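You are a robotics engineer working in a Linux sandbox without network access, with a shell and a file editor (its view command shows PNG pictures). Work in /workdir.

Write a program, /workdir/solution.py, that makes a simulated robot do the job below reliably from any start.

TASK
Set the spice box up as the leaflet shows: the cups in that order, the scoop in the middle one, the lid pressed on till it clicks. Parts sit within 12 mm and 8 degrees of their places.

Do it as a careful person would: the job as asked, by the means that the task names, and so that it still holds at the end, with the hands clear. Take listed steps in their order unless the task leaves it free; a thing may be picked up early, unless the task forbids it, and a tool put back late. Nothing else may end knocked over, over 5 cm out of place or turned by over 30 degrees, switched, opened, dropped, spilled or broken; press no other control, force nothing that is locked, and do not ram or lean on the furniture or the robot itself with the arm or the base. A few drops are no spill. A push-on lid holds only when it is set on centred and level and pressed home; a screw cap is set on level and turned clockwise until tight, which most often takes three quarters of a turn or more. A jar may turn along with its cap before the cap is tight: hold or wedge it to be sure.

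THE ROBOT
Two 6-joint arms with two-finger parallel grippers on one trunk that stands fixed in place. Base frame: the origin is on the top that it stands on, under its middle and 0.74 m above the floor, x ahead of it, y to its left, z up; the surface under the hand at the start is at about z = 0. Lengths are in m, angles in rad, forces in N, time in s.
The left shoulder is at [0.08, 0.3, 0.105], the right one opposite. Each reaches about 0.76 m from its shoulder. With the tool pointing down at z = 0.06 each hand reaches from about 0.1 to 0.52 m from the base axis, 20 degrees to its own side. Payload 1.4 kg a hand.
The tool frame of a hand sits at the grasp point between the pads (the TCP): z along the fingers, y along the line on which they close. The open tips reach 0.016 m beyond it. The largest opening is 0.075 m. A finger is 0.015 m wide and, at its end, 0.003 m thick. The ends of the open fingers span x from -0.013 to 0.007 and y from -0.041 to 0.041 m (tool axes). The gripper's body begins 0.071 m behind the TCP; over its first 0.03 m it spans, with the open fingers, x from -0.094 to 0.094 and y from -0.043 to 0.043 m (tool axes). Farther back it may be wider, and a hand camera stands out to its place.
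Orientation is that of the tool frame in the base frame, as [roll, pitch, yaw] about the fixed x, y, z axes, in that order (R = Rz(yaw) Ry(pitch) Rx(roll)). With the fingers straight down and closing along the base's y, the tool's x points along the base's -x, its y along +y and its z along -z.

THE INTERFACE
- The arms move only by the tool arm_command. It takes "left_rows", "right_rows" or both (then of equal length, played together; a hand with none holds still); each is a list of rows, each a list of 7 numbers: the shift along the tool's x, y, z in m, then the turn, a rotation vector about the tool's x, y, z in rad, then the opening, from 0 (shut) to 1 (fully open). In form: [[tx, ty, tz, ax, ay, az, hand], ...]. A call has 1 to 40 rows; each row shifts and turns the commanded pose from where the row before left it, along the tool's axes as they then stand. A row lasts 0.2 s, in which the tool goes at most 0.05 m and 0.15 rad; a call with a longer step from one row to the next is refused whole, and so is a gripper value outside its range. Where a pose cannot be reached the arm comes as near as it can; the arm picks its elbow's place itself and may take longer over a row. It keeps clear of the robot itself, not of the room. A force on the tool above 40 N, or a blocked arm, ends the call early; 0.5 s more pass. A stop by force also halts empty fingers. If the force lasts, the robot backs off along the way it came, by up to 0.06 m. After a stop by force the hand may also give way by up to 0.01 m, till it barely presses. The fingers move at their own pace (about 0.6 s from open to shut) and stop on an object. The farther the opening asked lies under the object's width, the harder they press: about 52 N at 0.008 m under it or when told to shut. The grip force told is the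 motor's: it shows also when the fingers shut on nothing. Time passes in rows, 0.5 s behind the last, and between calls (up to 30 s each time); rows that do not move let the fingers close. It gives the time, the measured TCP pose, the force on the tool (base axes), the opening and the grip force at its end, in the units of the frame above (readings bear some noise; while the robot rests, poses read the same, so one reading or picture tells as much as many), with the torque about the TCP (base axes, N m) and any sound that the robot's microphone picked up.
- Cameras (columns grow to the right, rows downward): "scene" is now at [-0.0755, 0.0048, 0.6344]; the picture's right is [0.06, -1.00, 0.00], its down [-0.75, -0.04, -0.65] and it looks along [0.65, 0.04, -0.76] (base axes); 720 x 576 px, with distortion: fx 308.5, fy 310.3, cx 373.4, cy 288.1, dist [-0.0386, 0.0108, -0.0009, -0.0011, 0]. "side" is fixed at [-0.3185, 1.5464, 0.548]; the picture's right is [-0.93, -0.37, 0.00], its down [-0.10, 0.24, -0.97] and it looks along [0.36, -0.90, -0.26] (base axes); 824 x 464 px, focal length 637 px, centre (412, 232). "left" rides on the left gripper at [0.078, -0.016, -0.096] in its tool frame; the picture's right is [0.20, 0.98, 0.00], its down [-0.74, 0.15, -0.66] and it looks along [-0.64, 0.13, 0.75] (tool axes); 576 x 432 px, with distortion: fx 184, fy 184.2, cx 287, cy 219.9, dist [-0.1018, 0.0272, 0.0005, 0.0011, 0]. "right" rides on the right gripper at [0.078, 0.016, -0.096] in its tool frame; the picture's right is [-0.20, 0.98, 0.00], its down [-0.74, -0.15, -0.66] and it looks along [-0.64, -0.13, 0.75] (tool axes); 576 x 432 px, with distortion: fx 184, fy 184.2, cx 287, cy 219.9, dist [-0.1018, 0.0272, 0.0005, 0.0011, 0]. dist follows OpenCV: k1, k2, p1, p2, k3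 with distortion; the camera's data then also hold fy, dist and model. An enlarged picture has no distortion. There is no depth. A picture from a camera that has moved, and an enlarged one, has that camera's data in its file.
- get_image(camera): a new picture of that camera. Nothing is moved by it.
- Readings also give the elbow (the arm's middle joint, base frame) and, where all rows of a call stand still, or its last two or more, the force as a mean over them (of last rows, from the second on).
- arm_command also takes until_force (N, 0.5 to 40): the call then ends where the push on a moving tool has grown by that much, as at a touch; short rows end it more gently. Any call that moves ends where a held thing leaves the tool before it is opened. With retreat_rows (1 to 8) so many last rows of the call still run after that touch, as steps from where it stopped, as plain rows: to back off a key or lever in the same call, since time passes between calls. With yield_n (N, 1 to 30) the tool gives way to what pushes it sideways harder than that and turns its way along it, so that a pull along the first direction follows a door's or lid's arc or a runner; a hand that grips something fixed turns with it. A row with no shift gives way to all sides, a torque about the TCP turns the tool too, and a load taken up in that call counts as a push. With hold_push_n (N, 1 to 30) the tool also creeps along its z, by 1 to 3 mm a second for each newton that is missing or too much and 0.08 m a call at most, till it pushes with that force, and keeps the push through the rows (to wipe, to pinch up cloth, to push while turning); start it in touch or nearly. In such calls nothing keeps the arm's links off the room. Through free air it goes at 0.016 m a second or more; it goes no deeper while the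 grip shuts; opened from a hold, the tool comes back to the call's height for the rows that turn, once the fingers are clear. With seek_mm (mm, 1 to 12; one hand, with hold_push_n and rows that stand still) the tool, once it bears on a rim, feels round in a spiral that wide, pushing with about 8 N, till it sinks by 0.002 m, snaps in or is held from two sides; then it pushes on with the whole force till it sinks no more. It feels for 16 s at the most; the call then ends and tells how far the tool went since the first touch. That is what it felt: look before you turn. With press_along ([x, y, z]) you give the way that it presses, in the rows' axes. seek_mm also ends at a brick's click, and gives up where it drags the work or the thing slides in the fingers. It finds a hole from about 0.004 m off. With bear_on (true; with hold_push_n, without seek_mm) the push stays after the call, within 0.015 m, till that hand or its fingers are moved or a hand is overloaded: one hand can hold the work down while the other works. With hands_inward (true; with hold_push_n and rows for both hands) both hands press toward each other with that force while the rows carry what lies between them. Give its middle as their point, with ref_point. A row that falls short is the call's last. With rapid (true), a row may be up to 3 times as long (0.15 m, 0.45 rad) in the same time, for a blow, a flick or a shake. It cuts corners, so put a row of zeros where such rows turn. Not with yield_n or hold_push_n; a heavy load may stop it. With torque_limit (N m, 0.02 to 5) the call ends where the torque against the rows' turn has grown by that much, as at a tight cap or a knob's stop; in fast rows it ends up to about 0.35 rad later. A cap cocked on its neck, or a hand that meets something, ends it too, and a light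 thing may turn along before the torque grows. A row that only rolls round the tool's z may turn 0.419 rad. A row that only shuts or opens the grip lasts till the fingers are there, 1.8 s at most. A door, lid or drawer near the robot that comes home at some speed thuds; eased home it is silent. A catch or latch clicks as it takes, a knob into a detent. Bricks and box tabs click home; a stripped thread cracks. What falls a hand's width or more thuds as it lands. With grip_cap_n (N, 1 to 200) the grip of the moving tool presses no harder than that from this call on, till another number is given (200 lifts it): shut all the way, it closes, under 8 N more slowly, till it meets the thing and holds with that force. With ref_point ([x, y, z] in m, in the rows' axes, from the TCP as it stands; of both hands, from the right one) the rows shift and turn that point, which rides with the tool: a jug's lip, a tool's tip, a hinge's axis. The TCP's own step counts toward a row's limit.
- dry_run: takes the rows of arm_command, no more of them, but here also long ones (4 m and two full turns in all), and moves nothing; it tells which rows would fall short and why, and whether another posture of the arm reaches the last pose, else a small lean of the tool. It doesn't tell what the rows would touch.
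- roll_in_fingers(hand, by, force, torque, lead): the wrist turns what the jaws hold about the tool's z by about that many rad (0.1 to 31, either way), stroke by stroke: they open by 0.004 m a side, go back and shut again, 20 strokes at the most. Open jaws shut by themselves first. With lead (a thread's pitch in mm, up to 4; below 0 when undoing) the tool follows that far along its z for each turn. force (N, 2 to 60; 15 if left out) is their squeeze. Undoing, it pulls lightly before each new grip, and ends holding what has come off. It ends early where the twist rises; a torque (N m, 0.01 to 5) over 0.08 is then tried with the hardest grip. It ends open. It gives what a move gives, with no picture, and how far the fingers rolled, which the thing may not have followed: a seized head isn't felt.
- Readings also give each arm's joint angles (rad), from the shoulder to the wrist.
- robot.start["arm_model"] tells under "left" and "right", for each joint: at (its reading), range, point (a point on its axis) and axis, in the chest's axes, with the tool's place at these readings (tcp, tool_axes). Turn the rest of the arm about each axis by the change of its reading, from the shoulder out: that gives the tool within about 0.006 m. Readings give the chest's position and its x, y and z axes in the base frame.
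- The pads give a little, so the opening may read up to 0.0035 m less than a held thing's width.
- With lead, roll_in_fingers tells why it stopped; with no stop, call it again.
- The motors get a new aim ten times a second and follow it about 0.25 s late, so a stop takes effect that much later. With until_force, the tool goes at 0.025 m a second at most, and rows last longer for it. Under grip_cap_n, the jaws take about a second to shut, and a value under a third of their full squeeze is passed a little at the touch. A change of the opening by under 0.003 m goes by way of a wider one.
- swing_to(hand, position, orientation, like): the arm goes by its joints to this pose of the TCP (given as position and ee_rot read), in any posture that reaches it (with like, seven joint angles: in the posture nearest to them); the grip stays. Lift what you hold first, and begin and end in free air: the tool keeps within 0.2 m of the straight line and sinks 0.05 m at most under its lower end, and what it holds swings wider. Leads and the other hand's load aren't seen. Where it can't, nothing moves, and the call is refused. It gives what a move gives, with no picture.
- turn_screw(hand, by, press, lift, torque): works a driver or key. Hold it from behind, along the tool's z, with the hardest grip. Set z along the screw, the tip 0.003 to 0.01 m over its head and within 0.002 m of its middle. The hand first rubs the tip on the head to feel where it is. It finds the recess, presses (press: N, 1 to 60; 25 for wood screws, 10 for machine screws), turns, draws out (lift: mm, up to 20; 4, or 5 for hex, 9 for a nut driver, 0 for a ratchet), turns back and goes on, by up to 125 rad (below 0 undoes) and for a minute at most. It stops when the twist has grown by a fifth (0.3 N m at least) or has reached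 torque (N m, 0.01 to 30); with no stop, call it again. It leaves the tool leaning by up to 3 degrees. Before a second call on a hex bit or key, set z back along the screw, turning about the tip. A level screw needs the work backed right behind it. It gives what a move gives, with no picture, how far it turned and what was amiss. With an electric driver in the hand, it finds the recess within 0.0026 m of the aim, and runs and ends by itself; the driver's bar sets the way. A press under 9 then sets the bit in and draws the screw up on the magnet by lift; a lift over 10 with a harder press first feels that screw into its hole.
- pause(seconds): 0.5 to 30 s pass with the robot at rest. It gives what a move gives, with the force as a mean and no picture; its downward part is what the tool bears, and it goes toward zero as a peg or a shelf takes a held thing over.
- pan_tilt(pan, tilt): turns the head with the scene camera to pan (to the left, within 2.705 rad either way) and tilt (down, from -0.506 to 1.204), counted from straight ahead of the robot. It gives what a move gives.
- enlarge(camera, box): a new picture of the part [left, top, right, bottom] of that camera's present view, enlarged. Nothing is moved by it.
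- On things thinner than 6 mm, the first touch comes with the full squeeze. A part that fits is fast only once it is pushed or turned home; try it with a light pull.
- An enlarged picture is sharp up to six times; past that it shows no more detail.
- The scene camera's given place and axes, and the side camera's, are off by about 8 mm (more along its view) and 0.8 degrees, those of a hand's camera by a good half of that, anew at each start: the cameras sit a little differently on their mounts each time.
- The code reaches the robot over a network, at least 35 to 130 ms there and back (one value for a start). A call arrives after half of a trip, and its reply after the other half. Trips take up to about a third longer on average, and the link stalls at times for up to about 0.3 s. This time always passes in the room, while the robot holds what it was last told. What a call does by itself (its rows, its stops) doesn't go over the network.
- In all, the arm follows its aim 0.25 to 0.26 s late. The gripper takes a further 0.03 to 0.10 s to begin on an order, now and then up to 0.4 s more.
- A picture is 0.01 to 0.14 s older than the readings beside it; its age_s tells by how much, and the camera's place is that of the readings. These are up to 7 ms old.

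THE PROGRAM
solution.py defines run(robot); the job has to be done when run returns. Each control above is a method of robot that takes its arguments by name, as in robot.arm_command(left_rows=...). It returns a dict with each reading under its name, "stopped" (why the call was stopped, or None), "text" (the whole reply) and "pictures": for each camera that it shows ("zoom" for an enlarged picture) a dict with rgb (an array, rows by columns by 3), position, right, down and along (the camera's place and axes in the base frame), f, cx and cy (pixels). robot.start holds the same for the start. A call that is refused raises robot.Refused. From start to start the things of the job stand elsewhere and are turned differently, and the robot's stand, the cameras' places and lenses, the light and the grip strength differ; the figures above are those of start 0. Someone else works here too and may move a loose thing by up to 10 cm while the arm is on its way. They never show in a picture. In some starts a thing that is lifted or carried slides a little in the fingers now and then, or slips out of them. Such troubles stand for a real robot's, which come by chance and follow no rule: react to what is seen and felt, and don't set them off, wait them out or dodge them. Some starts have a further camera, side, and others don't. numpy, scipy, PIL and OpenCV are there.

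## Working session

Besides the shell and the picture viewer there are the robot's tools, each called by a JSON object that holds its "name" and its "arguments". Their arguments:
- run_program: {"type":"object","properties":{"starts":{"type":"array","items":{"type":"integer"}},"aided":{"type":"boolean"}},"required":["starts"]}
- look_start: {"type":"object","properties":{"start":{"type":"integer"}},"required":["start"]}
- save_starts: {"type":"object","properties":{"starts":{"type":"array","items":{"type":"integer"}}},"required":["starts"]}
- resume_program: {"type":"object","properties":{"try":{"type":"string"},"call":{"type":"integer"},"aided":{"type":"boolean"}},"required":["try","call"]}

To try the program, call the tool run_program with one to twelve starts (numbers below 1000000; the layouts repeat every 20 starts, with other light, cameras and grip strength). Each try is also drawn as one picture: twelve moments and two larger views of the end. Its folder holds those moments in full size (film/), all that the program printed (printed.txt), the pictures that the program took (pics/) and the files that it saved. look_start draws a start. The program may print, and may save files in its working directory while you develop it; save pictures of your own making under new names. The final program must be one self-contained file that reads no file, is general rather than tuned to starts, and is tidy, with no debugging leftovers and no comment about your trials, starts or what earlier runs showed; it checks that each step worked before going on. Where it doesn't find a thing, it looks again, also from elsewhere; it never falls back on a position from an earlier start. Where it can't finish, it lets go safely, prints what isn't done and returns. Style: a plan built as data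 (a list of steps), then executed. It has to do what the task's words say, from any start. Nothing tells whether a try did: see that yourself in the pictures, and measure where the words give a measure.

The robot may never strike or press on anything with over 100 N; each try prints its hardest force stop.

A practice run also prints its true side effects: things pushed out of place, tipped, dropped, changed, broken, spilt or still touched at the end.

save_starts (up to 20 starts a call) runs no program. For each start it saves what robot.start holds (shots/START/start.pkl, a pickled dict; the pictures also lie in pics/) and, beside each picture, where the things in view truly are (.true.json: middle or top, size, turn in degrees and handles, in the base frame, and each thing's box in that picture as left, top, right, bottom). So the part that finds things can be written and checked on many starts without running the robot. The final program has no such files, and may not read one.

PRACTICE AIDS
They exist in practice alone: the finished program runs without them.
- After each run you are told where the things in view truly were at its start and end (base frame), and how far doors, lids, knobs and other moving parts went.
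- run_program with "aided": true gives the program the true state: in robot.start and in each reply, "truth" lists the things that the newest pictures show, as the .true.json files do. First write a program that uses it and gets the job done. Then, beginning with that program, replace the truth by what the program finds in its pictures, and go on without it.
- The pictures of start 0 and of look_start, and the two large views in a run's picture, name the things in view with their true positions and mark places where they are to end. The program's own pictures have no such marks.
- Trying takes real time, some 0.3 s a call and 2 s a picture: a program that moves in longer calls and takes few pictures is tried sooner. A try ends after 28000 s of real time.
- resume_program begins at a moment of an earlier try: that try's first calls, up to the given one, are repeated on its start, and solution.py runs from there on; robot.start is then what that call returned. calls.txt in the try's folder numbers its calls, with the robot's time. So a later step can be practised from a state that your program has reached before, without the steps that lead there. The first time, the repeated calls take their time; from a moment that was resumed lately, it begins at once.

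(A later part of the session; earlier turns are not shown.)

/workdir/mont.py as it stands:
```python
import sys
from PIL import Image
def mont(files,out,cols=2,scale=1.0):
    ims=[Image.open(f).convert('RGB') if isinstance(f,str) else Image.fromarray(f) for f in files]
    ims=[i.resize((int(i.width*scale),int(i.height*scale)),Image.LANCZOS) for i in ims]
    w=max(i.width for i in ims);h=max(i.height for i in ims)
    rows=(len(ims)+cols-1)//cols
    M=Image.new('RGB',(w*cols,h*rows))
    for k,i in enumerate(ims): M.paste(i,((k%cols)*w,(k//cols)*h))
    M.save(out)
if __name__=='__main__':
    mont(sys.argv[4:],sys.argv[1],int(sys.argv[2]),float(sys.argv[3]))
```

```bash
cd /workdir
cat > lib0.py <<'EOF'
import numpy as np, pickle, time
from scipy.spatial.transform import Rotation as Rot
np.set_printoptions(precision=4,suppress=True,linewidth=200)
def rot(v): return Rot.from_rotvec(v).as_matrix()
def logr(R): return Rot.from_matrix(R).as_rotvec()
DOWN=np.diag([-1.,1,-1])
def ori(yaw,tilt): return rot([0,0,np.radians(yaw)])@rot([0,-np.radians(tilt),0])@DOWN
class X:
    def __init__(s,robot):
        s.r=robot; s.last=robot.start; s.open={'left':1,'right':1}; s.log=[]; s.truth={t['name']:t for t in robot.start.get('truth',[])}
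    def note(s,r):
        if 'left_position' in r: s.last=r
        for t in r.get('truth',[]): s.truth[t['name']]=t
        return r
    def pose(s,h): return np.array(s.last[h+'_position']),Rot.from_euler('xyz',s.last[h+'_ee_rot']).as_matrix()
    def go(s,h,p,R,step=0.03,n=1,**kw):
        for it in range(n):
            p0,R0=s.pose(h); d=np.array(p)-p0; w=logr(R0.T@R)
            k=max(1,int(np.ceil(max(np.linalg.norm(d)/step,np.linalg.norm(w)/0.12))))
            rows=[list((R0@rot(w*i/k)).T@d/k)+list(w/k)+[s.open[h]] for i in range(k)]
            r=s.note(s.r.arm_command(**{h+'_rows':[[float(x) for x in a] for a in rows]},**kw))
            p1,R1=s.pose(h)
            print(h,'go',np.array(p),'err',(p1-p)*1000,np.degrees(logr(R1@R.T)).round(1),r[h+'_ft_force'],r[h+'_grip_width'],r['stopped'])
        return r
    def grip(s,h,o,**kw):
        s.open[h]=o
        r=s.note(s.r.arm_command(**{h+'_rows':[[0,0,0,0,0,0,o]]},**kw))
        print(h,'grip',o,r[h+'_grip_width'],r[h+'_gripper_force'],s.pose(h)[0],r['stopped'])
        return r
    def keep(s,tag,p):
        s.log.append(dict(tag=tag,pic=p,read={k:v for k,v in s.last.items() if k not in('pictures','truth','text')},truth=dict(s.truth)))
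        print('pic',len(s.log),tag); return p
    def pic(s,c,tag=''):
        return s.keep(tag+' '+c,s.note(s.r.get_image(camera=c))['pictures'][c])
    def zoom(s,c,box,tag=''):
        return s.keep(tag+' zoom '+c,s.note(s.r.enlarge(camera=c,box=[int(b) for b in box]))['pictures']['zoom'])
    def szoom(s,P,w,tag=''):
        p=s.r.start['pictures']['scene']; d=np.array(P)-p['position']; z=d@p['along']
        u,v=p['cx']+p['f']*(d@p['right'])/z, p['cy']+p['f']*(d@p['down'])/z
        return s.zoom('scene',[u-w,v-.8*w,u+w,v+.8*w],tag)
    def save(s): pickle.dump(s.log,open('log.pkl','wb'))
EOF
cat lib0.py > solution.py; cat >> solution.py <<'EOF'
def run(robot):
    x=X(robot); h='left'
    try:
        c=np.array(x.truth['cardamom cup']['centre']); tin=np.array(x.truth['round spice tin']['centre'])
        x.go('right',[0.3,-0.45,0.15],ori(-30,15))
        x.go(h,[c[0],c[1],0.11],ori(-20,10),n=2); x.pic(h,'above'); x.pic('scene')
        x.go(h,[c[0],c[1],0.075],ori(-20,10),n=2); x.pic(h,'near'); x.zoom(h,[187,60,387,260]); x.szoom(c+[0,0,.04],45)
        x.go(h,[c[0],c[1],0.046],ori(-20,10),n=2); x.pic(h,'around'); x.zoom(h,[187,100,387,300]); x.szoom(c+[0,0,.03],45)
        x.grip(h,0,grip_cap_n=15); x.pic(h,'shut'); x.szoom(c+[0,0,.03],45)
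        x.go(h,[c[0],c[1],0.115],ori(-20,10),n=1); x.pic(h,'lifted'); x.zoom(h,[187,100,387,300]);print(x.truth['cardamom cup'])
        x.go(h,[tin[0]-0.03,tin[1]+0.052,0.11],ori(-60,10),n=2); x.pic(h,'tin'); x.szoom(tin+[0,0,.04],70); print(x.truth['cardamom cup'])
        x.go(h,[c[0],c[1],0.115],ori(-20,10),n=1)
        x.go(h,[c[0],c[1],0.046],ori(-20,10),n=1)
        x.grip(h,1)
        x.go(h,[c[0],c[1],0.115],ori(-20,10),n=1)
        x.go(h,[0.35,0.0,0.14],ori(-90,80),n=1); x.szoom([0.35,0.03,0.14],40,'finger')
        x.grip(h,0); x.pic(h,'closed')
        x.go(h,[0.35,0.0,0.2],ori(-90,80)@rot([0,0,1.3]),n=1); x.szoom([0.35,0.03,0.2],60,'finger')
    finally: x.save()
EOF
```

```text
(no output)
```

{"name": "run_program", "arguments": {"starts": [5], "aided": true}}

```text
start 5: the program ran to its end; ended at 34 s after 35 calls; force stops 0; side effects: none; picture: runs/005_start5/film.png
truly, at the start (base frame, m): round spice tin middle [0.378, -0.036, 0.025], turned -87.0 degrees; turmeric cup middle [0.377, 0.317, 0.025], turned 47.0 degrees; red chilli cup middle [0.481, 0.267, 0.025], turned -171.0 degrees; coconut cup middle [0.422, 0.146, 0.025], turned -136.0 degrees; mustard seed cup middle [0.19, 0.101, 0.021], turned -97.0 degrees; pink salt cup middle [0.391, 0.429, 0.021], turned -157.0 degrees; cardamom cup middle [0.291, 0.209, 0.025], turned -15.0 degrees; cumin cup middle [0.161, 0.251, 0.021], turned 108.0 degrees; spice scoop middle [0.251, -0.204, 0.01], turned -126.0 degrees; spice tin lid middle [0.391, -0.333, 0.023], turned 82.0 degrees; teal tray middle [0.363, -0.308, 0.006], turned -93.0 degrees; blue tray middle [0.389, 0.225, 0.006], turned -90.0 degrees; leaflet middle [0.649, 0.0, 0.133], turned -90.0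 degrees
truly, at the end (base frame, m): round spice tin middle [0.378, -0.036, 0.025], turned -87.0 degrees; turmeric cup middle [0.377, 0.317, 0.025], turned 47.0 degrees; red chilli cup middle [0.481, 0.267, 0.025], turned -171.0 degrees; coconut cup middle [0.422, 0.146, 0.025], turned -136.0 degrees; mustard seed cup middle [0.19, 0.101, 0.021], turned -97.0 degrees; pink salt cup middle [0.391, 0.429, 0.021], turned -157.0 degrees; cardamom cup middle [0.361, -0.036, 0.025], turned -76.0 degrees; cumin cup middle [0.161, 0.251, 0.021], turned 108.0 degrees; spice scoop middle [0.251, -0.204, 0.01], turned -126.0 degrees; spice tin lid middle [0.391, -0.333, 0.023], turned 82.0 degrees; teal tray middle [0.363, -0.308, 0.006], turned -93.0 degrees; blue tray middle [0.389, 0.225, 0.006], turned -90.0 degrees; leaflet middle [0.649, 0.0, 0.133], turned -90.0 degrees; folded yellow t-shirt middle [0.183, -0.759, 0.03], turned -89.0 degrees; folded yellow t-shirt middle [0.187, -0.755, 0.01], turned -91.0 degrees; blue basket middle [0.414, -0.788, 0.018], turned 0.0 degrees
right go [ 0.3  -0.45  0.15] err [ 0.   0.7 -1.2] [-0.3  0.3 -0.3] [1.8, -0.9, 1.0] 0.075 None
left go [0.291 0.209 0.11 ] err [-1.1  0.  -1.5] [-0.2  0.4 -0.1] [2.2, -0.9, 1.6] 0.0753 None
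left go [0.291 0.209 0.11 ] err [ 0.2 -0.2 -0.2] [ 0.2 -0.1 -0.3] [1.2, -0.6, -0.4] 0.0753 None
pic 1 above left
pic 2  scene
left go [0.291 0.209 0.075] err [1.4 0.4 3.5] [ 0.  -0.2  0.2] [-0.1, -0.9, 0.3] 0.0753 None
left go [0.291 0.209 0.075] err [-1.4  0.4 -1.7] [0.1 0.1 0.1] [2.5, 0.1, 0.9] 0.0753 None
pic 3 near left
pic 4  zoom left
pic 5  zoom scene
left go [0.291 0.209 0.046] err [ 2.1 -0.2  1.3] [ 0.1 -0.1  0.3] [-0.7, -0.5, 2.0] 0.0753 None
left go [0.291 0.209 0.046] err [-1.  -0.2 -1.3] [ 0.1  0.1 -0. ] [1.9, -0.3, 0.9] 0.0753 None
pic 6 around left
pic 7  zoom left
pic 8  zoom scene
left grip 0 0.0554 15.8 [0.2902 0.2082 0.0443] None
pic 9 shut left
pic 10  zoom scene
left go [0.291 0.209 0.115] err [-1.6 -0.7 -1. ] [-0.1 -0.1 -0.3] [2.1, -0.1, 1.2] 0.0375 stopped in row 3 (left hand): the held thing left the tool; the commanded pose is now the measured one
pic 11 lifted left
pic 12  zoom left
{'name': 'cardamom cup', 'centre': [0.292, 0.215, 0.025], 'size': [0.057, 0.055, 0.042], 'yaw': -22.0, 'tilt': 0, 'foot_top_z': [0.004, 0.046]}
left go [0.348 0.016 0.11 ] err [-1.9  0.3 -0.2] [ 0.1 -0.2  0.4] [-0.9, 1.1, -0.7] 0.0 None
left go [0.348 0.016 0.11 ] err [ 0.8 -0.9  0.2] [0.1 0.1 0.1] [-2.4, 2.4, -1.3] 0.0 None
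pic 13 tin left
pic 14  zoom scene
{'name': 'cardamom cup', 'centre': [0.292, 0.215, 0.025], 'size': [0.057, 0.055, 0.042], 'yaw': -22.0, 'tilt': 0, 'foot_top_z': [0.004, 0.046]}
left go [0.291 0.209 0.115] err [ 0.3 -0.9 -0.3] [-0.3  0.5 -0.7] [2.4, -1.0, 0.8] 0.0 None
left go [0.291 0.209 0.046] err [ 2.5 -0.3  4.4] [-0.1 -0.1 -0.1] [-1.7, 0.1, 14.0] 0.0 None
left grip 1 0.0358 0.1 [0.2939 0.2099 0.0508] None
left go [0.291 0.209 0.115] err [ 0.1  1.6 -4.6] [0.3 0.4 0.2] [-1.1, 0.9, -2.2] 0.0359 None
left go [0.35 0.   0.14] err [ 0.1 -0.5 -3.2] [0.4 0.1 0.5] [-2.1, 1.3, -1.4] 0.0363 None
pic 15 finger zoom scene
left grip 0 0.0 45.0 [ 0.35   -0.0016  0.1388] None
pic 16 closed left
left go [0.35 0.   0.2 ] err [ 0.4 -0.2  1.4] [-0.2  0.2 -0.3] [3.5, -1.1, 0.1] 0.0 None
pic 17 finger zoom scene
```

```bash
cd /workdir; d=$(ls -d runs/* | tail -1); echo $d; cat $d/printed.txt | cut -c1-200; ls $d $d/pics | grep -v json | tr '\n' ' '
```

```text
runs/005_start5
right go [ 0.3  -0.45  0.15] err [ 0.   0.7 -1.2] [-0.3  0.3 -0.3] [1.8, -0.9, 1.0] 0.075 None
left go [0.291 0.209 0.11 ] err [-1.1  0.  -1.5] [-0.2  0.4 -0.1] [2.2, -0.9, 1.6] 0.0753 None
left go [0.291 0.209 0.11 ] err [ 0.2 -0.2 -0.2] [ 0.2 -0.1 -0.3] [1.2, -0.6, -0.4] 0.0753 None
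pic 1 above left
pic 2  scene
left go [0.291 0.209 0.075] err [1.4 0.4 3.5] [ 0.  -0.2  0.2] [-0.1, -0.9, 0.3] 0.0753 None
left go [0.291 0.209 0.075] err [-1.4  0.4 -1.7] [0.1 0.1 0.1] [2.5, 0.1, 0.9] 0.0753 None
pic 3 near left
pic 4  zoom left
pic 5  zoom scene
left go [0.291 0.209 0.046] err [ 2.1 -0.2  1.3] [ 0.1 -0.1  0.3] [-0.7, -0.5, 2.0] 0.0753 None
left go [0.291 0.209 0.046] err [-1.  -0.2 -1.3] [ 0.1  0.1 -0. ] [1.9, -0.3, 0.9] 0.0753 None
pic 6 around left
pic 7  zoom left
pic 8  zoom scene
left grip 0 0.0554 15.8 [0.2902 0.2082 0.0443] None
pic 9 shut left
pic 10  zoom scene
left go [0.291 0.209 0.115] err [-1.6 -0.7 -1. ] [-0.1 -0.1 -0.3] [2.1, -0.1, 1.2] 0.0375 stopped in row 3 (left hand): the held thing left the tool; the commanded pose is now the measured one
pic 11 lifted left
pic 12  zoom left
{'name': 'cardamom cup', 'centre': [0.292, 0.215, 0.025], 'size': [0.057, 0.055, 0.042], 'yaw': -22.0, 'tilt': 0, 'foot_top_z': [0.004, 0.046]}
left go [0.348 0.016 0.11 ] err [-1.9  0.3 -0.2] [ 0.1 -0.2  0.4] [-0.9, 1.1, -0.7] 0.0 None
left go [0.348 0.016 0.11 ] err [ 0.8 -0.9  0.2] [0.1 0.1 0.1] [-2.4, 2.4, -1.3] 0.0 None
pic 13 tin left
pic 14  zoom scene
{'name': 'cardamom cup', 'centre': [0.292, 0.215, 0.025], 'size': [0.057, 0.055, 0.042], 'yaw': -22.0, 'tilt': 0, 'foot_top_z': [0.004, 0.046]}
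left go [0.291 0.209 0.115] err [ 0.3 -0.9 -0.3] [-0.3  0.5 -0.7] [2.4, -1.0, 0.8] 0.0 None
left go [0.291 0.209 0.046] err [ 2.5 -0.3  4.4] [-0.1 -0.1 -0.1] [-1.7, 0.1, 14.0] 0.0 None
left grip 1 0.0358 0.1 [0.2939 0.2099 0.0508] None
left go [0.291 0.209 0.115] err [ 0.1  1.6 -4.6] [0.3 0.4 0.2] [-1.1, 0.9, -2.2] 0.0359 None
left go [0.35 0.   0.14] err [ 0.1 -0.5 -3.2] [0.4 0.1 0.5] [-2.1, 1.3, -1.4] 0.0363 None
pic 15 finger zoom scene
left grip 0 0.0 45.0 [ 0.35   -0.0016  0.1388] None
pic 16 closed left
left go [0.35 0.   0.2 ] err [ 0.4 -0.2  1.4] [-0.2  0.2 -0.3] [3.5, -1.1, 0.1] 0.0 None
pic 17 finger zoom scene
runs/005_start5: calls.txt film film.png log.pkl pics printed.txt solution.py  runs/005_start5/pics: 000_left.png 000_right.png 000_scene.png 000_side.png 004_left.png 005_scene.png 008_left.png 009_zoom.png 010_zoom.png 013_left.png 014_zoom.png 015_zoom.png 018_left.png 019_zoom.png 021_left.png 022_zoom.png 025_left.png 026_zoom.png 034_zoom.png 037_left.png 039_zoom.png 
```

```bash
cd /workdir; P=runs/005_start5/pics; python3 mont.py pics/a.png 3 0.8 $P/004_left.png $P/008_left.png $P/009_zoom.png $P/010_zoom.png $P/013_left.png $P/014_zoom.png $P/015_zoom.png $P/018_left.png $P/019_zoom.png;  python3 mont.py pics/b.png 2 0.9 $P/025_left.png $P/034_zoom.png $P/037_left.png $P/039_zoom.png
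```

```text
(no output)
```

View /workdir/pics/a.png

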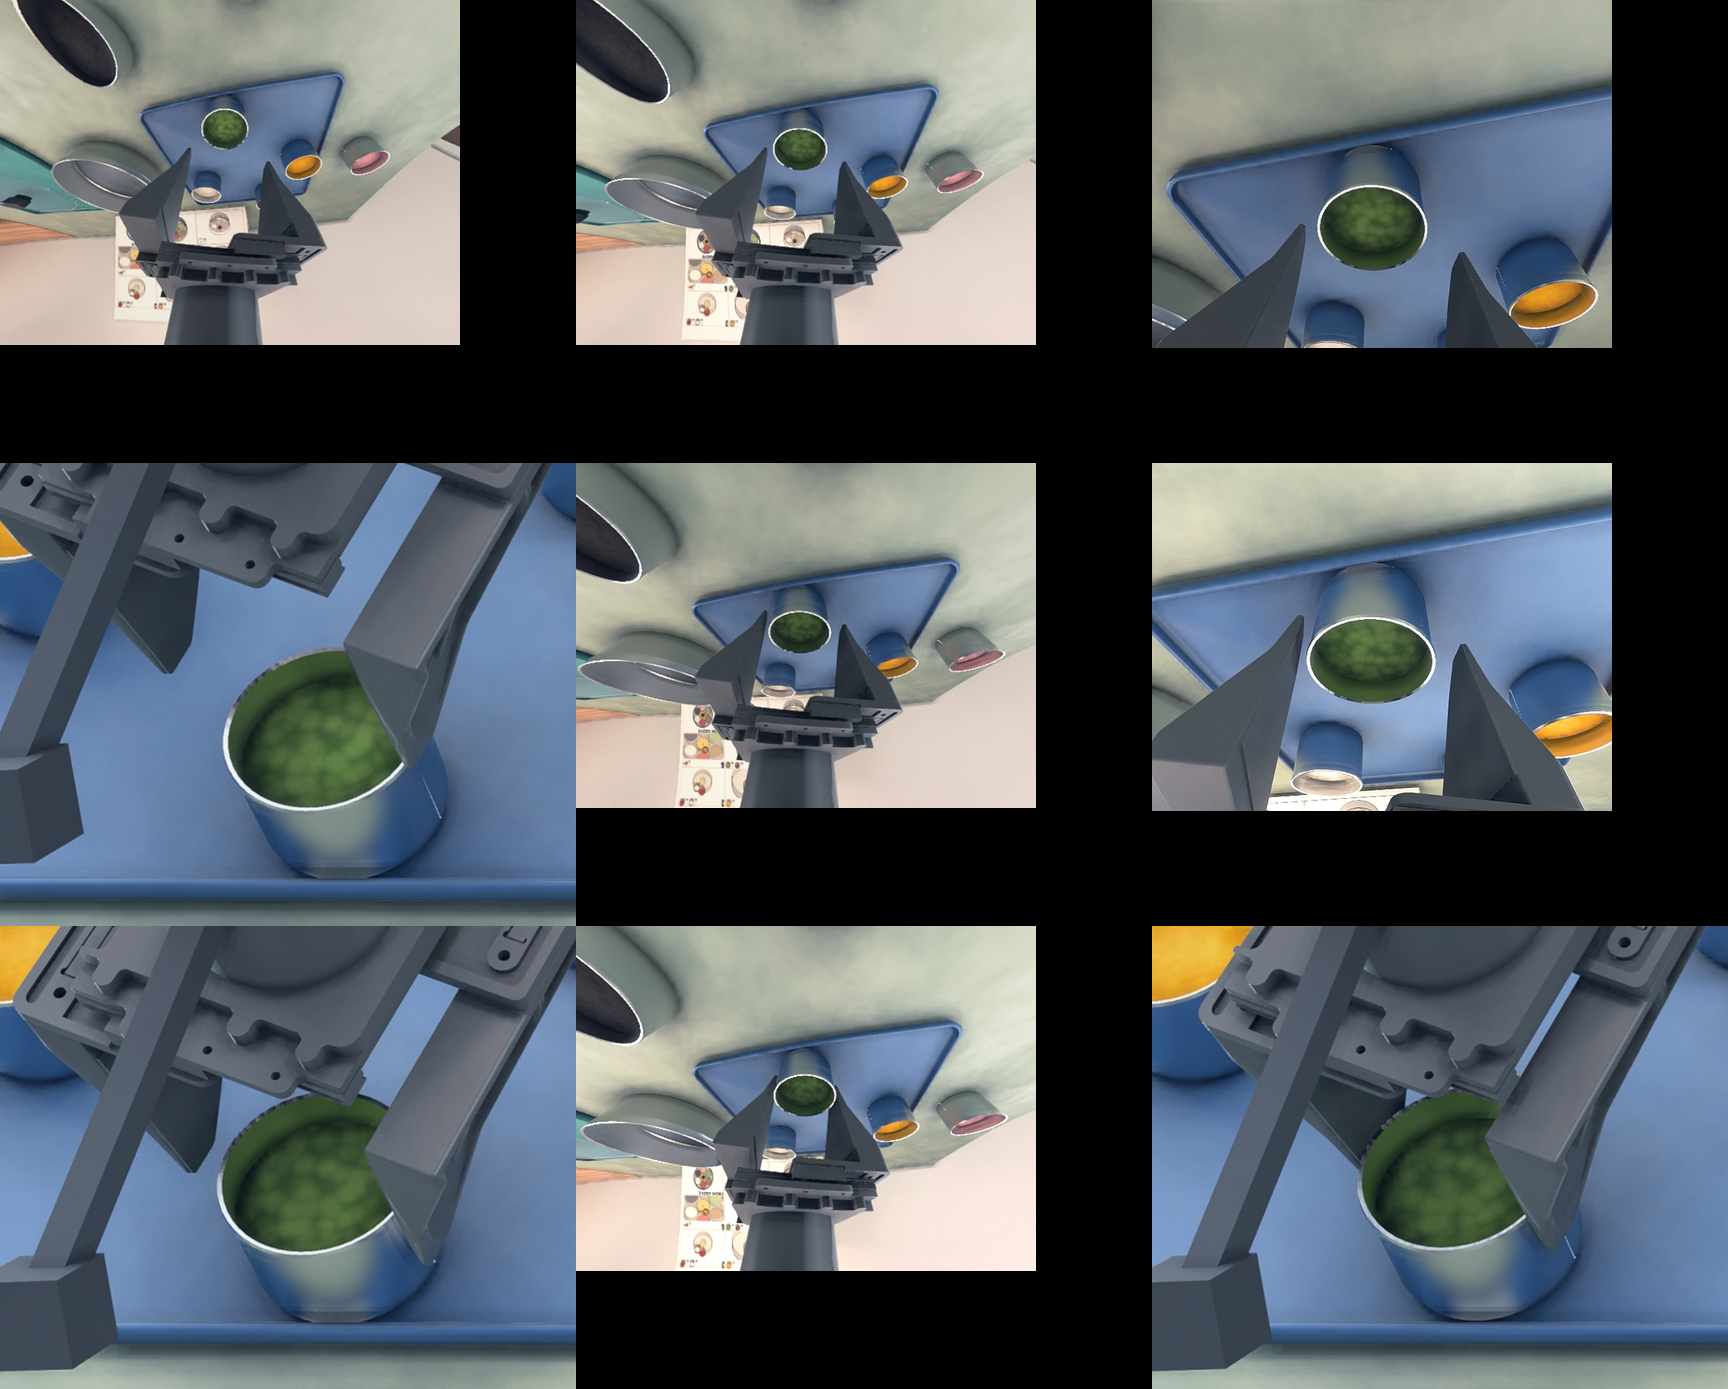

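View /workdir/pics/b.png

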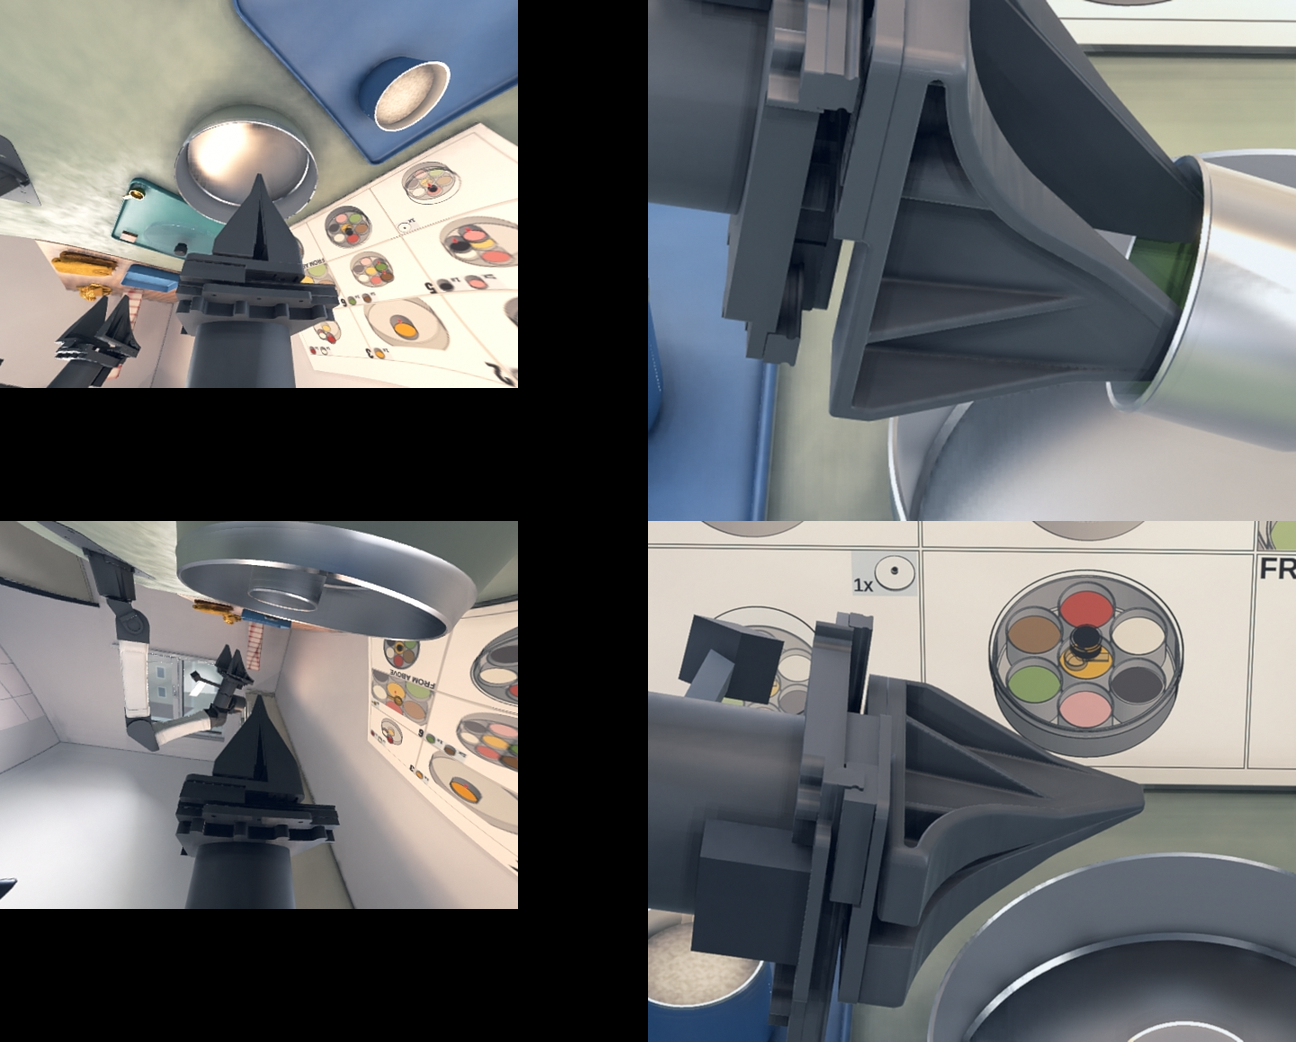

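```bash
cd /workdir; python3 -c "
import numpy as np
from PIL import Image
from mont import mont
ims=[np.array(Image.open(f'shots/{s}/pics/000_left.png'))[:260] for s in [0,1,3,7,9,11,12,14,16,17,18,19]]
mont(ims,'pics/a.png',3)
"
```

```text
(no output)
```

View /workdir/pics/a.png

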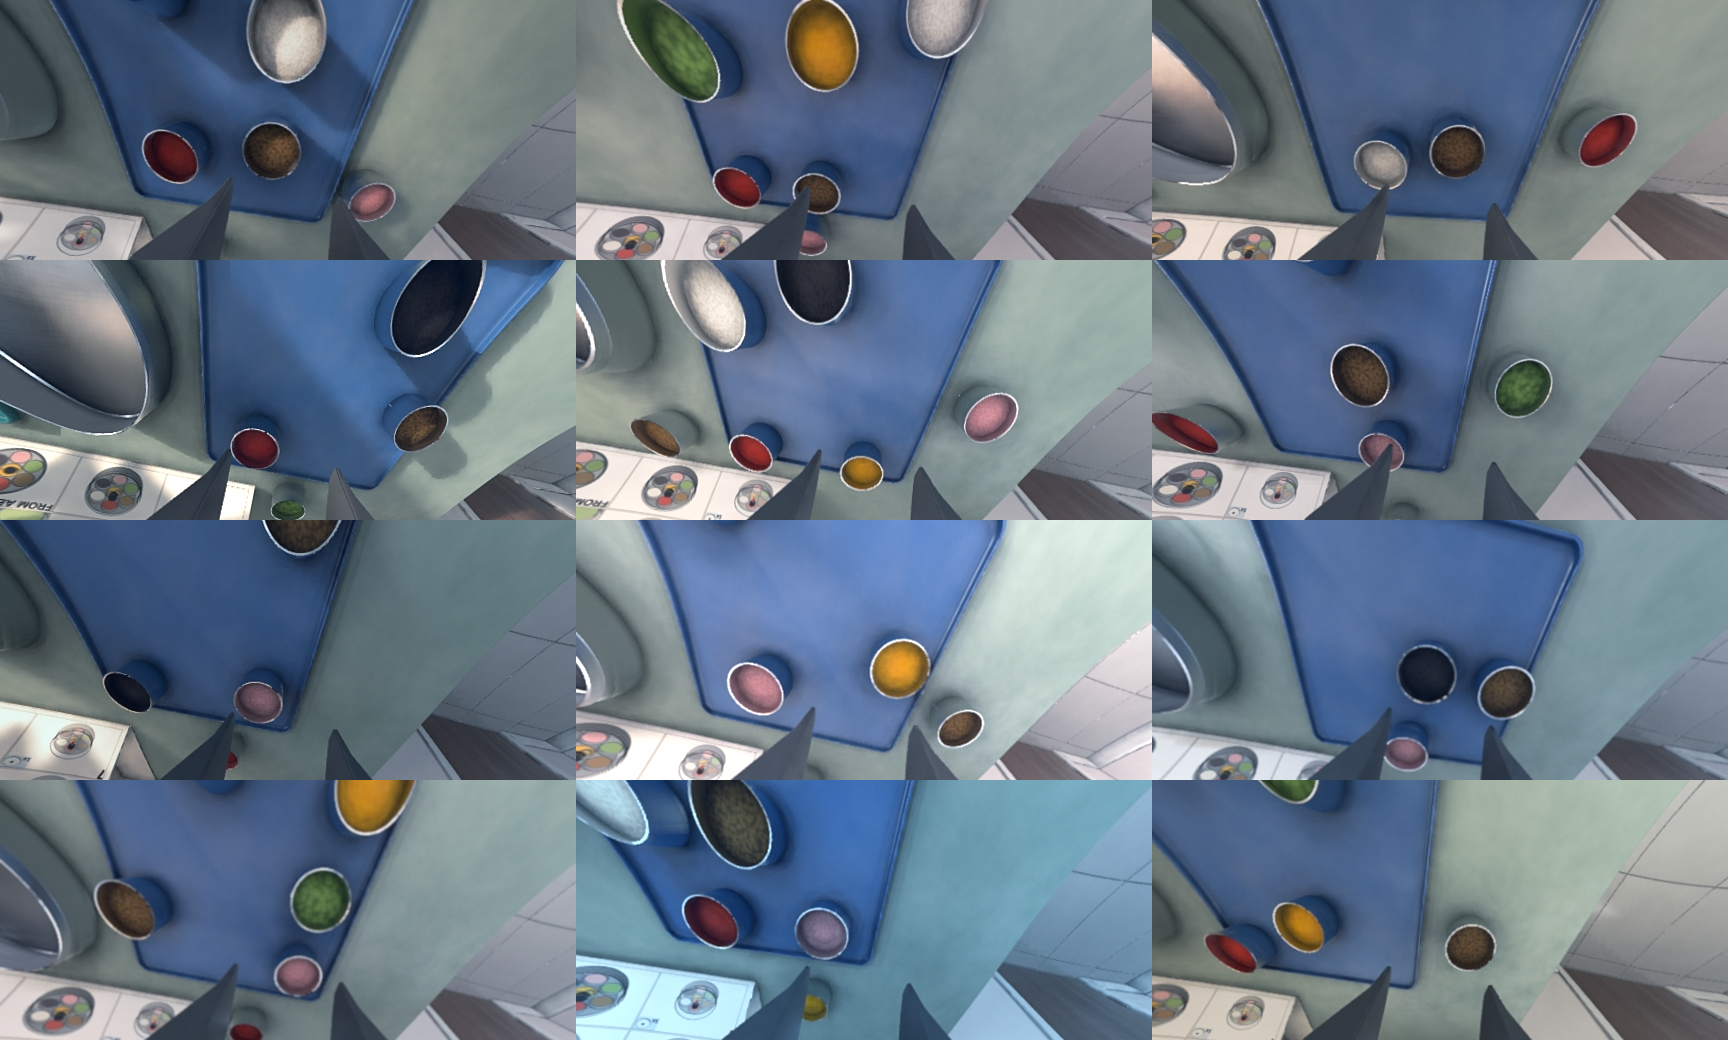

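```bash
cd /workdir
cat > vis.py <<'EOF'
import numpy as np, cv2
from scipy.spatial.transform import Rotation as Rot
np.set_printoptions(precision=4,suppress=True,linewidth=200)
def rot(v): return Rot.from_rotvec(v).as_matrix()
def logr(R): return Rot.from_matrix(R).as_rotvec()
def unit(v):
    v=np.asarray(v,float); return v/np.linalg.norm(v,axis=-1,keepdims=True)
def proper(M):
    u,_,vt=np.linalg.svd(M); return u@vt
class View:
    def __init__(s,pic):
        s.rgb=np.asarray(pic['rgb'],np.uint8); s.img=s.rgb.astype(np.float32)
        s.f=np.array([pic['f'],pic.get('fy',pic['f'])],float); s.c=np.array([pic['cx'],pic['cy']],float)-0.5
        s.dist=np.array(pic['dist'],float) if pic.get('dist') is not None else np.zeros(5)
        s.R=proper(np.column_stack([pic['right'],pic['down'],pic['along']])); s.p=np.array(pic['position'],float)
        s.size=np.array(s.rgb.shape[1::-1])
    def pix(s,P):
        Q=(P-s.p)@s.R; z=np.maximum(Q[...,2],1e-3); x,y=Q[...,0]/z,Q[...,1]/z
        k1,k2,p1,p2,_=s.dist; r=np.minimum(x*x+y*y,9); g=1+k1*r+k2*r*r
        return np.stack([x*g+2*p1*x*y+p2*(r+2*x*x),y*g+p1*(r+2*y*y)+2*p2*x*y],-1)*s.f+s.c
    def ray(s,uv):
        t=(np.asarray(uv,float)-s.c)/s.f; q=t.copy(); k1,k2,p1,p2,_=s.dist
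        for _ in range(20):
            x,y=q[...,0],q[...,1]; r=x*x+y*y
            q=(t-np.stack([2*p1*x*y+p2*(r+2*x*x),p1*(r+2*y*y)+2*p2*x*y],-1))/(1+k1*r+k2*r*r)[...,None]
        return unit(np.concatenate([q,np.ones_like(q[...,:1])],-1))@s.R.T
    def inside(s,uv,m=2): return np.all((uv>=m)&(uv<=s.size-1-m),-1)
def sample(img,uv):
    uv=np.asarray(uv,np.float32); return cv2.remap(img,uv[...,0],uv[...,1],cv2.INTER_LINEAR,borderMode=cv2.BORDER_REPLICATE)
def circle(c,n,r,k=96):
    n=unit(n); a=unit(np.cross([0,1,0],n)); b=np.cross(n,a); t=np.arange(k)[:,None]*2*np.pi/k
    return c+r*(np.cos(t)*a+np.sin(t)*b), -np.sin(t)*a+np.cos(t)*b
def outline(v,P,T):
    uv=v.pix(P); t=unit(v.pix(P+1e-4*T)-uv+1e-12); return uv,np.stack([-t[...,1],t[...,0]],-1)
def ridge(v,uv,n,reach,w):
    g=v.img.min(2); g=cv2.GaussianBlur(g,(0,0),max(0.5,w*0.22))
    st=max(0.25,w/8); k=int(round(w/st)); m=int(reach/st)+k+1
    o=np.arange(-m,m+1)*st
    pr=sample(g,uv[:,None]+o[None,:,None]*n[:,None])
    mid=pr[:,k:-k]; lo,hi=pr[:,:-2*k],pr[:,2*k:]; o=o[k:-k]
    resp=mid-np.maximum(lo,hi)
    j=np.argmax((resp*(1-0.4*(o/reach)**2))[:,1:-1],1)+1; i=np.arange(len(j))
    a,b,c=resp[i,j-1],resp[i,j],resp[i,j+1]
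    return o[j]+st*np.clip((a-c)/(2*np.minimum(a-2*b+c,-1e-6)),-.5,.5),b
def fit(v,model,x,sigma,reaches,w,x0=None):
    x=np.array(x,float); x0=x.copy() if x0 is None else x0; sigma=np.array(sigma,float)
    for reach in reaches:
        uv,n=outline(v,*model(x)); off,s=ridge(v,uv,n,reach,w)
        tgt=uv+off[:,None]*n; w0=np.clip((s-6)/25,0,1)*v.inside(tgt)
        for it in range(6):
            uv=v.pix(model(x)[0]); r=((tgt-uv)*n).sum(1)
            J=np.stack([((v.pix(model(x+d)[0])-uv)*n).sum(1)/1e-3 for d in np.diag(sigma*1e-3)],1)
            c=max(reach*(0.8-0.1*it),w*0.4); wt=w0*np.maximum(1-(r/c)**2,0)**2/(0.25*c)**2/4
            H=J.T@(J*wt[:,None])+np.eye(len(x))
            x=x+sigma*np.linalg.solve(H,J.T@(wt*r)-(x-x0)/sigma)
    good=(w0>0.3)&(np.abs(r)<w*0.4)
    return x,good,r,tgt,sigma*np.sqrt(np.diag(np.linalg.inv(H)))
def coarse(v,uv,n,reach,w):
    g=cv2.GaussianBlur(v.img.min(2),(0,0),max(0.6,w*0.4))
    st=max(1,w*0.6); o=np.arange(-int(reach/st),int(reach/st)+1)*st
    S=np.stack(np.meshgrid(o,o),-1).reshape(-1,1,2); q=S+uv
    sc=np.clip(sample(g,q)-np.maximum(sample(g,q+1.3*w*n),sample(g,q-1.3*w*n)),0,25).mean(1)
    k=np.argmax(sc); return S[k,0],sc[k]
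def find_ring(v,c,r,search=0.02,tilt=0.08):
    d=np.linalg.norm(c-v.p); px=np.linalg.norm(v.pix(c+1e-3*v.R[:,0])-v.pix(c))*1e3; w=max(1.8,0.0016*px)
    best=[]
    for sc in (0.88,0.94,1,1.06,1.12):
      for tx in (-tilt,0,tilt):
        for ty in (-tilt,0,tilt):
            cc=v.p+(c-v.p)*sc
            sh,s=coarse(v,*outline(v,*circle(cc,[tx,ty,1],r,40)),search*px,w)
            best.append((s,np.r_[v.p+v.ray(v.pix(cc)+sh)*d*sc,tx,ty]))
    x=max(best,key=lambda b:b[0])[1]
    return fit(v,lambda x:circle(x[:3],[x[3],x[4],1],r),x,[.02,.02,.02,.1,.1],[3*w,2*w,w,w],w)
EOF
cat > t1.py <<'EOF'
import pickle,time
from vis import *
L=pickle.load(open('runs/005_start5/log.pkl','rb'))
for i in [0,2,3,5,6,8,10,11]:
    e=L[i]; v=View(e['pic']); c=np.array(e['truth']['cardamom cup']['centre'])+[0,0,.021]
    t=time.time(); x,good,r,tgt,sd=find_ring(v,c,0.027)
    p=np.array(e['read']['left_position']); R=Rot.from_euler('xyz',e['read']['left_ee_rot']).as_matrix()
    print(e['tag'],(x[:3]-c)*1000,np.degrees(x[3:]).round(1),good.mean().round(2),r[good].std().round(2),'tool',R.T@(x[:3]-p)*1000,sd*1000,round(time.time()-t,2))
# radii from scene
for i,n,r0,dz in [(4,'cardamom cup',.027,.021),(7,'cardamom cup',.027,.021),(13,'round spice tin',.091,.025)]:
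    e=L[i]; v=View(e['pic']); c=np.array(e['truth'][n]['centre'])+[0,0,dz]
    x,good,r,tgt,sd=find_ring(v,c,r0,tilt=0.01)
    print(e['tag'],(x[:3]-c)*1000,np.degrees(x[3:]).round(1),good.mean().round(2),r[good].std().round(2), np.linalg.norm(c-v.p)/np.linalg.norm(x[:3]-v.p)*r0)
e=L[12]; v=View(e['pic']); c=np.array(e['truth']['round spice tin']['centre'])+[0,0,.025]
x,good,r,tgt,sd=find_ring(v,c,.091); print((x[:3]-c)*1000,np.degrees(x[3:]).round(1),good.mean().round(2),r[good].std().round(2),sd*1000)
EOF
python3 t1.py
```

```text
above left [ 3.8849 -6.6162 -3.6696] [-1.1  2.7] 0.78 0.16 tool [ 6.1504 -4.9798 67.4112] [0.2209 0.0801 0.3706 7.8543 8.1613] 0.62
near left [ 3.4995 -5.2255 -4.4693] [-1.7  2.1] 0.75 0.19 tool [-0.9567 -3.6718 32.412 ] [0.2382 0.0814 0.2796 8.3615 5.9929] 0.57
 zoom left [ 3.6833 -5.2246 -4.8149] [-1.3  2.4] 0.68 0.13 tool [-1.0671 -3.6089 32.7823] [0.2344 0.0773 0.2722 9.9229 6.2762] 0.67
around left [ 2.3692 -4.1939 -4.9436] [-1.1  2.6] 0.76 0.16 tool [-3.8385 -2.6052  4.3655] [0.2339 0.077  0.2085 6.5859 4.7424] 0.65
 zoom left [ 2.7853 -4.2611 -5.3611] [-1.4  2.6] 0.71 0.24 tool [-4.1744 -2.5266  4.8481] [0.238  0.0771 0.206  7.3991 4.7969] 0.58
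shut left [ 3.5181 -4.5673 -5.6672] [-1.3  3.1] 0.76 0.16 tool [-4.1509  2.0572  4.7553] [0.2372 0.0706 0.2108 6.2401 4.7716] 0.56
lifted left [ 4.1782 -6.7678 -3.6926] [-1.6  2.5] 0.75 0.11 tool [ 6.2713  2.3191 71.7012] [0.2328 0.0716 0.3765 9.2716 8.3086] 0.56
 zoom left [ 4.4257 -6.8861 -4.5786] [-1.4  2.3] 0.75 0.15 tool [ 6.1575  2.2945 72.6214] [0.222  0.0729 0.3835 7.4867 8.7126] 0.59
 zoom scene [ 0.2619 -4.0261  2.7758] [0.4 0.2] 0.53 0.26 0.027122558005718844
 zoom scene [-3.8269 -6.6741 10.0122] [-1.2  1.1] 0.46 0.52 0.0274560690224953
 zoom scene [ 4.3021 -1.1842 -5.8781] [ 0.3 -0.1] 0.61 0.51 0.09010500364771813
[ 3.1194 -9.171  -3.2172] [0.2 3. ] 0.5 0.21 [0.2856 0.1683 0.2853 3.1848 3.308 ]
```

```bash
cd /workdir; cat lib0.py vis.py > solution.py; cat >> solution.py <<'EOF'
def run(robot):
    x=X(robot); h='left'
    def cupin(name,tag):
        v=View(x.pic(h,tag)); c=np.array(x.truth[name]['centre'])+[0,0,.021]
        f,good,r,_,_=find_ring(v,c,0.027); p,R=x.pose(h)
        print(tag,'tool',R.T@(f[:3]-p)*1000,np.degrees(f[3:]).round(1),good.mean(),x.truth[name]['centre'],x.truth[name]['tilt']); return f
    try:
        x.go('right',[0.3,-0.45,0.15],ori(-30,15))
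        for hh,box in (('left',[200,150,380,285]),('right',[200,150,380,285])):
            for o in (1,0.5,0,1):
                x.grip(hh,o); x.zoom(hh,box,'open%.1f'%o)
        x.go(h,[0.3,0.0,0.25],ori(-90,90))
        for a in (0.79,-0.79):
            x.go(h,[0.3,0.0,0.25],ori(-90,90)@rot([0,0,a])); x.szoom([0.3,0.02,0.25],48,'finger')
        name='cardamom cup'
        c=np.array(x.truth[name]['centre']); R=ori(-20,10)
        x.go(h,[c[0],c[1],0.2],ori(-20,20))
        for depth,force in ((0.004,15),(0.0,15),(-0.005,15),(0.004,40),(0.008,15)):
            c=np.array(x.truth[name]['centre'])
            x.go(h,[c[0],c[1],0.085],R,n=1); f=cupin(name,'above')
            n=unit([f[3],f[4],1]); R2=rot(np.cross([0,0,1],n))@R
            x.go(h,x.pose(h)[0],R2); f=cupin(name,'above2')
            g=f[:3]-R2@[0,0.002,depth]
            x.go(h,g,R2,n=2,step=0.015)
            x.grip(h,0,grip_cap_n=force); cupin(name,'shut'); x.szoom(c+[0,0,.03],35)
            r=x.go(h,g+[0,0,.03],R2,step=0.01); cupin(name,'lifted')
            if not r['stopped']: x.go(h,g,R2,step=0.01)
            x.grip(h,1)
    finally: x.save()
EOF
```

```text
(no output)
```

{"name": "run_program", "arguments": {"starts": [5], "aided": true}}

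```text
start 5: the program ran to its end; ended at 83 s after 87 calls; force stops 0; side effects: none; picture: runs/006_start5/film.png
truly, at the start (base frame, m): round spice tin middle [0.378, -0.036, 0.025], turned -87.0 degrees; turmeric cup middle [0.377, 0.317, 0.025], turned 47.0 degrees; red chilli cup middle [0.481, 0.267, 0.025], turned -171.0 degrees; coconut cup middle [0.422, 0.146, 0.025], turned -136.0 degrees; mustard seed cup middle [0.19, 0.101, 0.021], turned -97.0 degrees; pink salt cup middle [0.391, 0.429, 0.021], turned -157.0 degrees; cardamom cup middle [0.291, 0.209, 0.025], turned -15.0 degrees; cumin cup middle [0.161, 0.251, 0.021], turned 108.0 degrees; spice scoop middle [0.251, -0.204, 0.01], turned -126.0 degrees; spice tin lid middle [0.391, -0.333, 0.023], turned 82.0 degrees; teal tray middle [0.363, -0.308, 0.006], turned -93.0 degrees; blue tray middle [0.389, 0.225, 0.006], turned -90.0 degrees; leaflet middle [0.649, 0.0, 0.133], turned -90.0 degrees
truly, at the end (base frame, m): round spice tin middle [0.378, -0.036, 0.025], turned -87.0 degrees; turmeric cup middle [0.377, 0.317, 0.025], turned 47.0 degrees; red chilli cup middle [0.481, 0.267, 0.025], turned -171.0 degrees; coconut cup middle [0.422, 0.146, 0.025], turned -136.0 degrees; mustard seed cup middle [0.19, 0.101, 0.021], turned -97.0 degrees; pink salt cup middle [0.391, 0.429, 0.021], turned -157.0 degrees; cardamom cup middle [0.29, 0.204, 0.025], turned -16.0 degrees; cumin cup middle [0.161, 0.251, 0.021], turned 108.0 degrees; spice scoop middle [0.251, -0.204, 0.01], turned -126.0 degrees; spice tin lid middle [0.391, -0.333, 0.023], turned 82.0 degrees; blue tray middle [0.389, 0.225, 0.006], turned -90.0 degrees; teal tray middle [0.363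, -0.308, 0.006], turned -93.0 degrees; folded yellow t-shirt middle [0.183, -0.759, 0.03], turned -89.0 degrees; folded yellow t-shirt middle [0.187, -0.755, 0.01], turned -91.0 degrees; blue basket middle [0.414, -0.788, 0.018], turned 0.0 degrees; leaflet middle [0.649, 0.0, 0.133], turned -90.0 degrees
5 [0.289, 0.206, 0.055] 0
left go [0.2953 0.1993 0.0375] err [-0.1159  0.7195  2.1282] [-0.3  0.1  0.3] [-1.2, -0.5, 0.2] 0.0542 None
left grip 1 0.075 0.0 [0.2947 0.1995 0.0391] None
left go [0.29  0.207 0.085] err [-0.3 -1.  -1.3] [ 0.1 -0.1 -0.1] [1.1, 0.6, -0.8] 0.075 None
pic 26 above left
above tool [ 2.2079 -3.5513 42.0543] [-1.1  2.4] 0.7291666666666666 [0.29, 0.207, 0.025] 0
left go [0.2897 0.206  0.0837] err [0.9 1.4 1.9] [ 0.3 -0.   0.3] [1.8, -1.2, 0.3] 0.075 None
pic 27 above2 left
above2 tool [ 3.7109 -3.2042 43.2792] [-1.2  2.5] 0.7291666666666666 [0.29, 0.207, 0.025] 0
left go [0.2926 0.2    0.0466] err [1.1724 0.1506 0.9435] [-0.1 -0.2 -0.4] [-0.8, -0.6, -0.1] 0.075 None
left go [0.2926 0.2    0.0466] err [-0.3276 -0.6494 -0.4565] [-0.1 -0.1 -0. ] [1.8, 0.1, 0.3] 0.075 None
left grip 0 0.0547 36.0 [0.293  0.1992 0.046 ] None
pic 28 shut left
shut tool [1.5276 2.0028 5.0686] [-1.1  3. ] 0.71875 [0.29, 0.206, 0.025] 0
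pic 29  zoom scene
left go [0.2926 0.2    0.0766] err [-0.8276  0.8506 -1.8565] [-0.1 -0.   0.1] [0.4, -0.2, -2.1] 0.0547 None
pic 30 lifted left
lifted tool [1.459  1.6261 5.179 ] [-0.8  2.9] 0.7604166666666666 [0.288, 0.207, 0.053] 0
left go [0.2926 0.2    0.0466] err [-0.3276 -0.8494  2.1435] [-0.2 -0.3 -0.1] [1.1, -0.2, 0.7] 0.0547 None
left grip 1 0.0749 0.0 [0.292  0.1995 0.0478] None
left go [0.289 0.206 0.085] err [ 1.2 -1.  -0.4] [-0.3  0.2  0.1] [-1.0, 0.2, -1.1] 0.0749 None
pic 31 above left
above tool [ 3.1282 -2.6297 42.8856] [-1.4  2.1] 0.7083333333333334 [0.289, 0.206, 0.025] 0
left go [0.2902 0.205  0.0846] err [-0.5  1.5  0.9] [0.6 0.  0. ] [-0.2, -0.8, 0.1] 0.0749 None
pic 32 above2 left
above2 tool [ 3.4379 -2.9349 43.4729] [-1.3  2.3] 0.71875 [0.289, 0.206, 0.025] 0
left go [0.2915 0.2    0.0502] err [-0.9914 -0.0244  1.2211] [ 0.2 -0.4 -0.3] [-0.1, -0.4, 0.9] 0.0749 None
left go [0.2915 0.2    0.0502] err [-0.1914  0.5756 -1.3789] [ 0.1  0.4 -0.1] [-1.3, 0.9, 0.3] 0.0749 None
left grip 0 0.0555 9.9 [0.2919 0.1991 0.0481] None
pic 33 shut left
shut tool [1.3038 1.7797 6.6688] [-1.4  2.9] 0.7395833333333334 [0.289, 0.206, 0.025] 0
pic 34  zoom scene
left go [0.2915 0.2    0.0802] err [ 0.5086 -0.3244 -1.0789] [-0.4 -0.   0.2] [-0.4, -0.6, 0.0] 0.037 stopped in row 4 (left hand): the held thing left the tool; the commanded pose is now the measured one
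pic 35 lifted left
lifted tool [ 5.4356  0.6785 36.585 ] [-1.2  2.6] 0.6666666666666666 [0.29, 0.204, 0.025] 0
left grip 1 0.075 0.1 [0.2921 0.1998 0.0791] None
```

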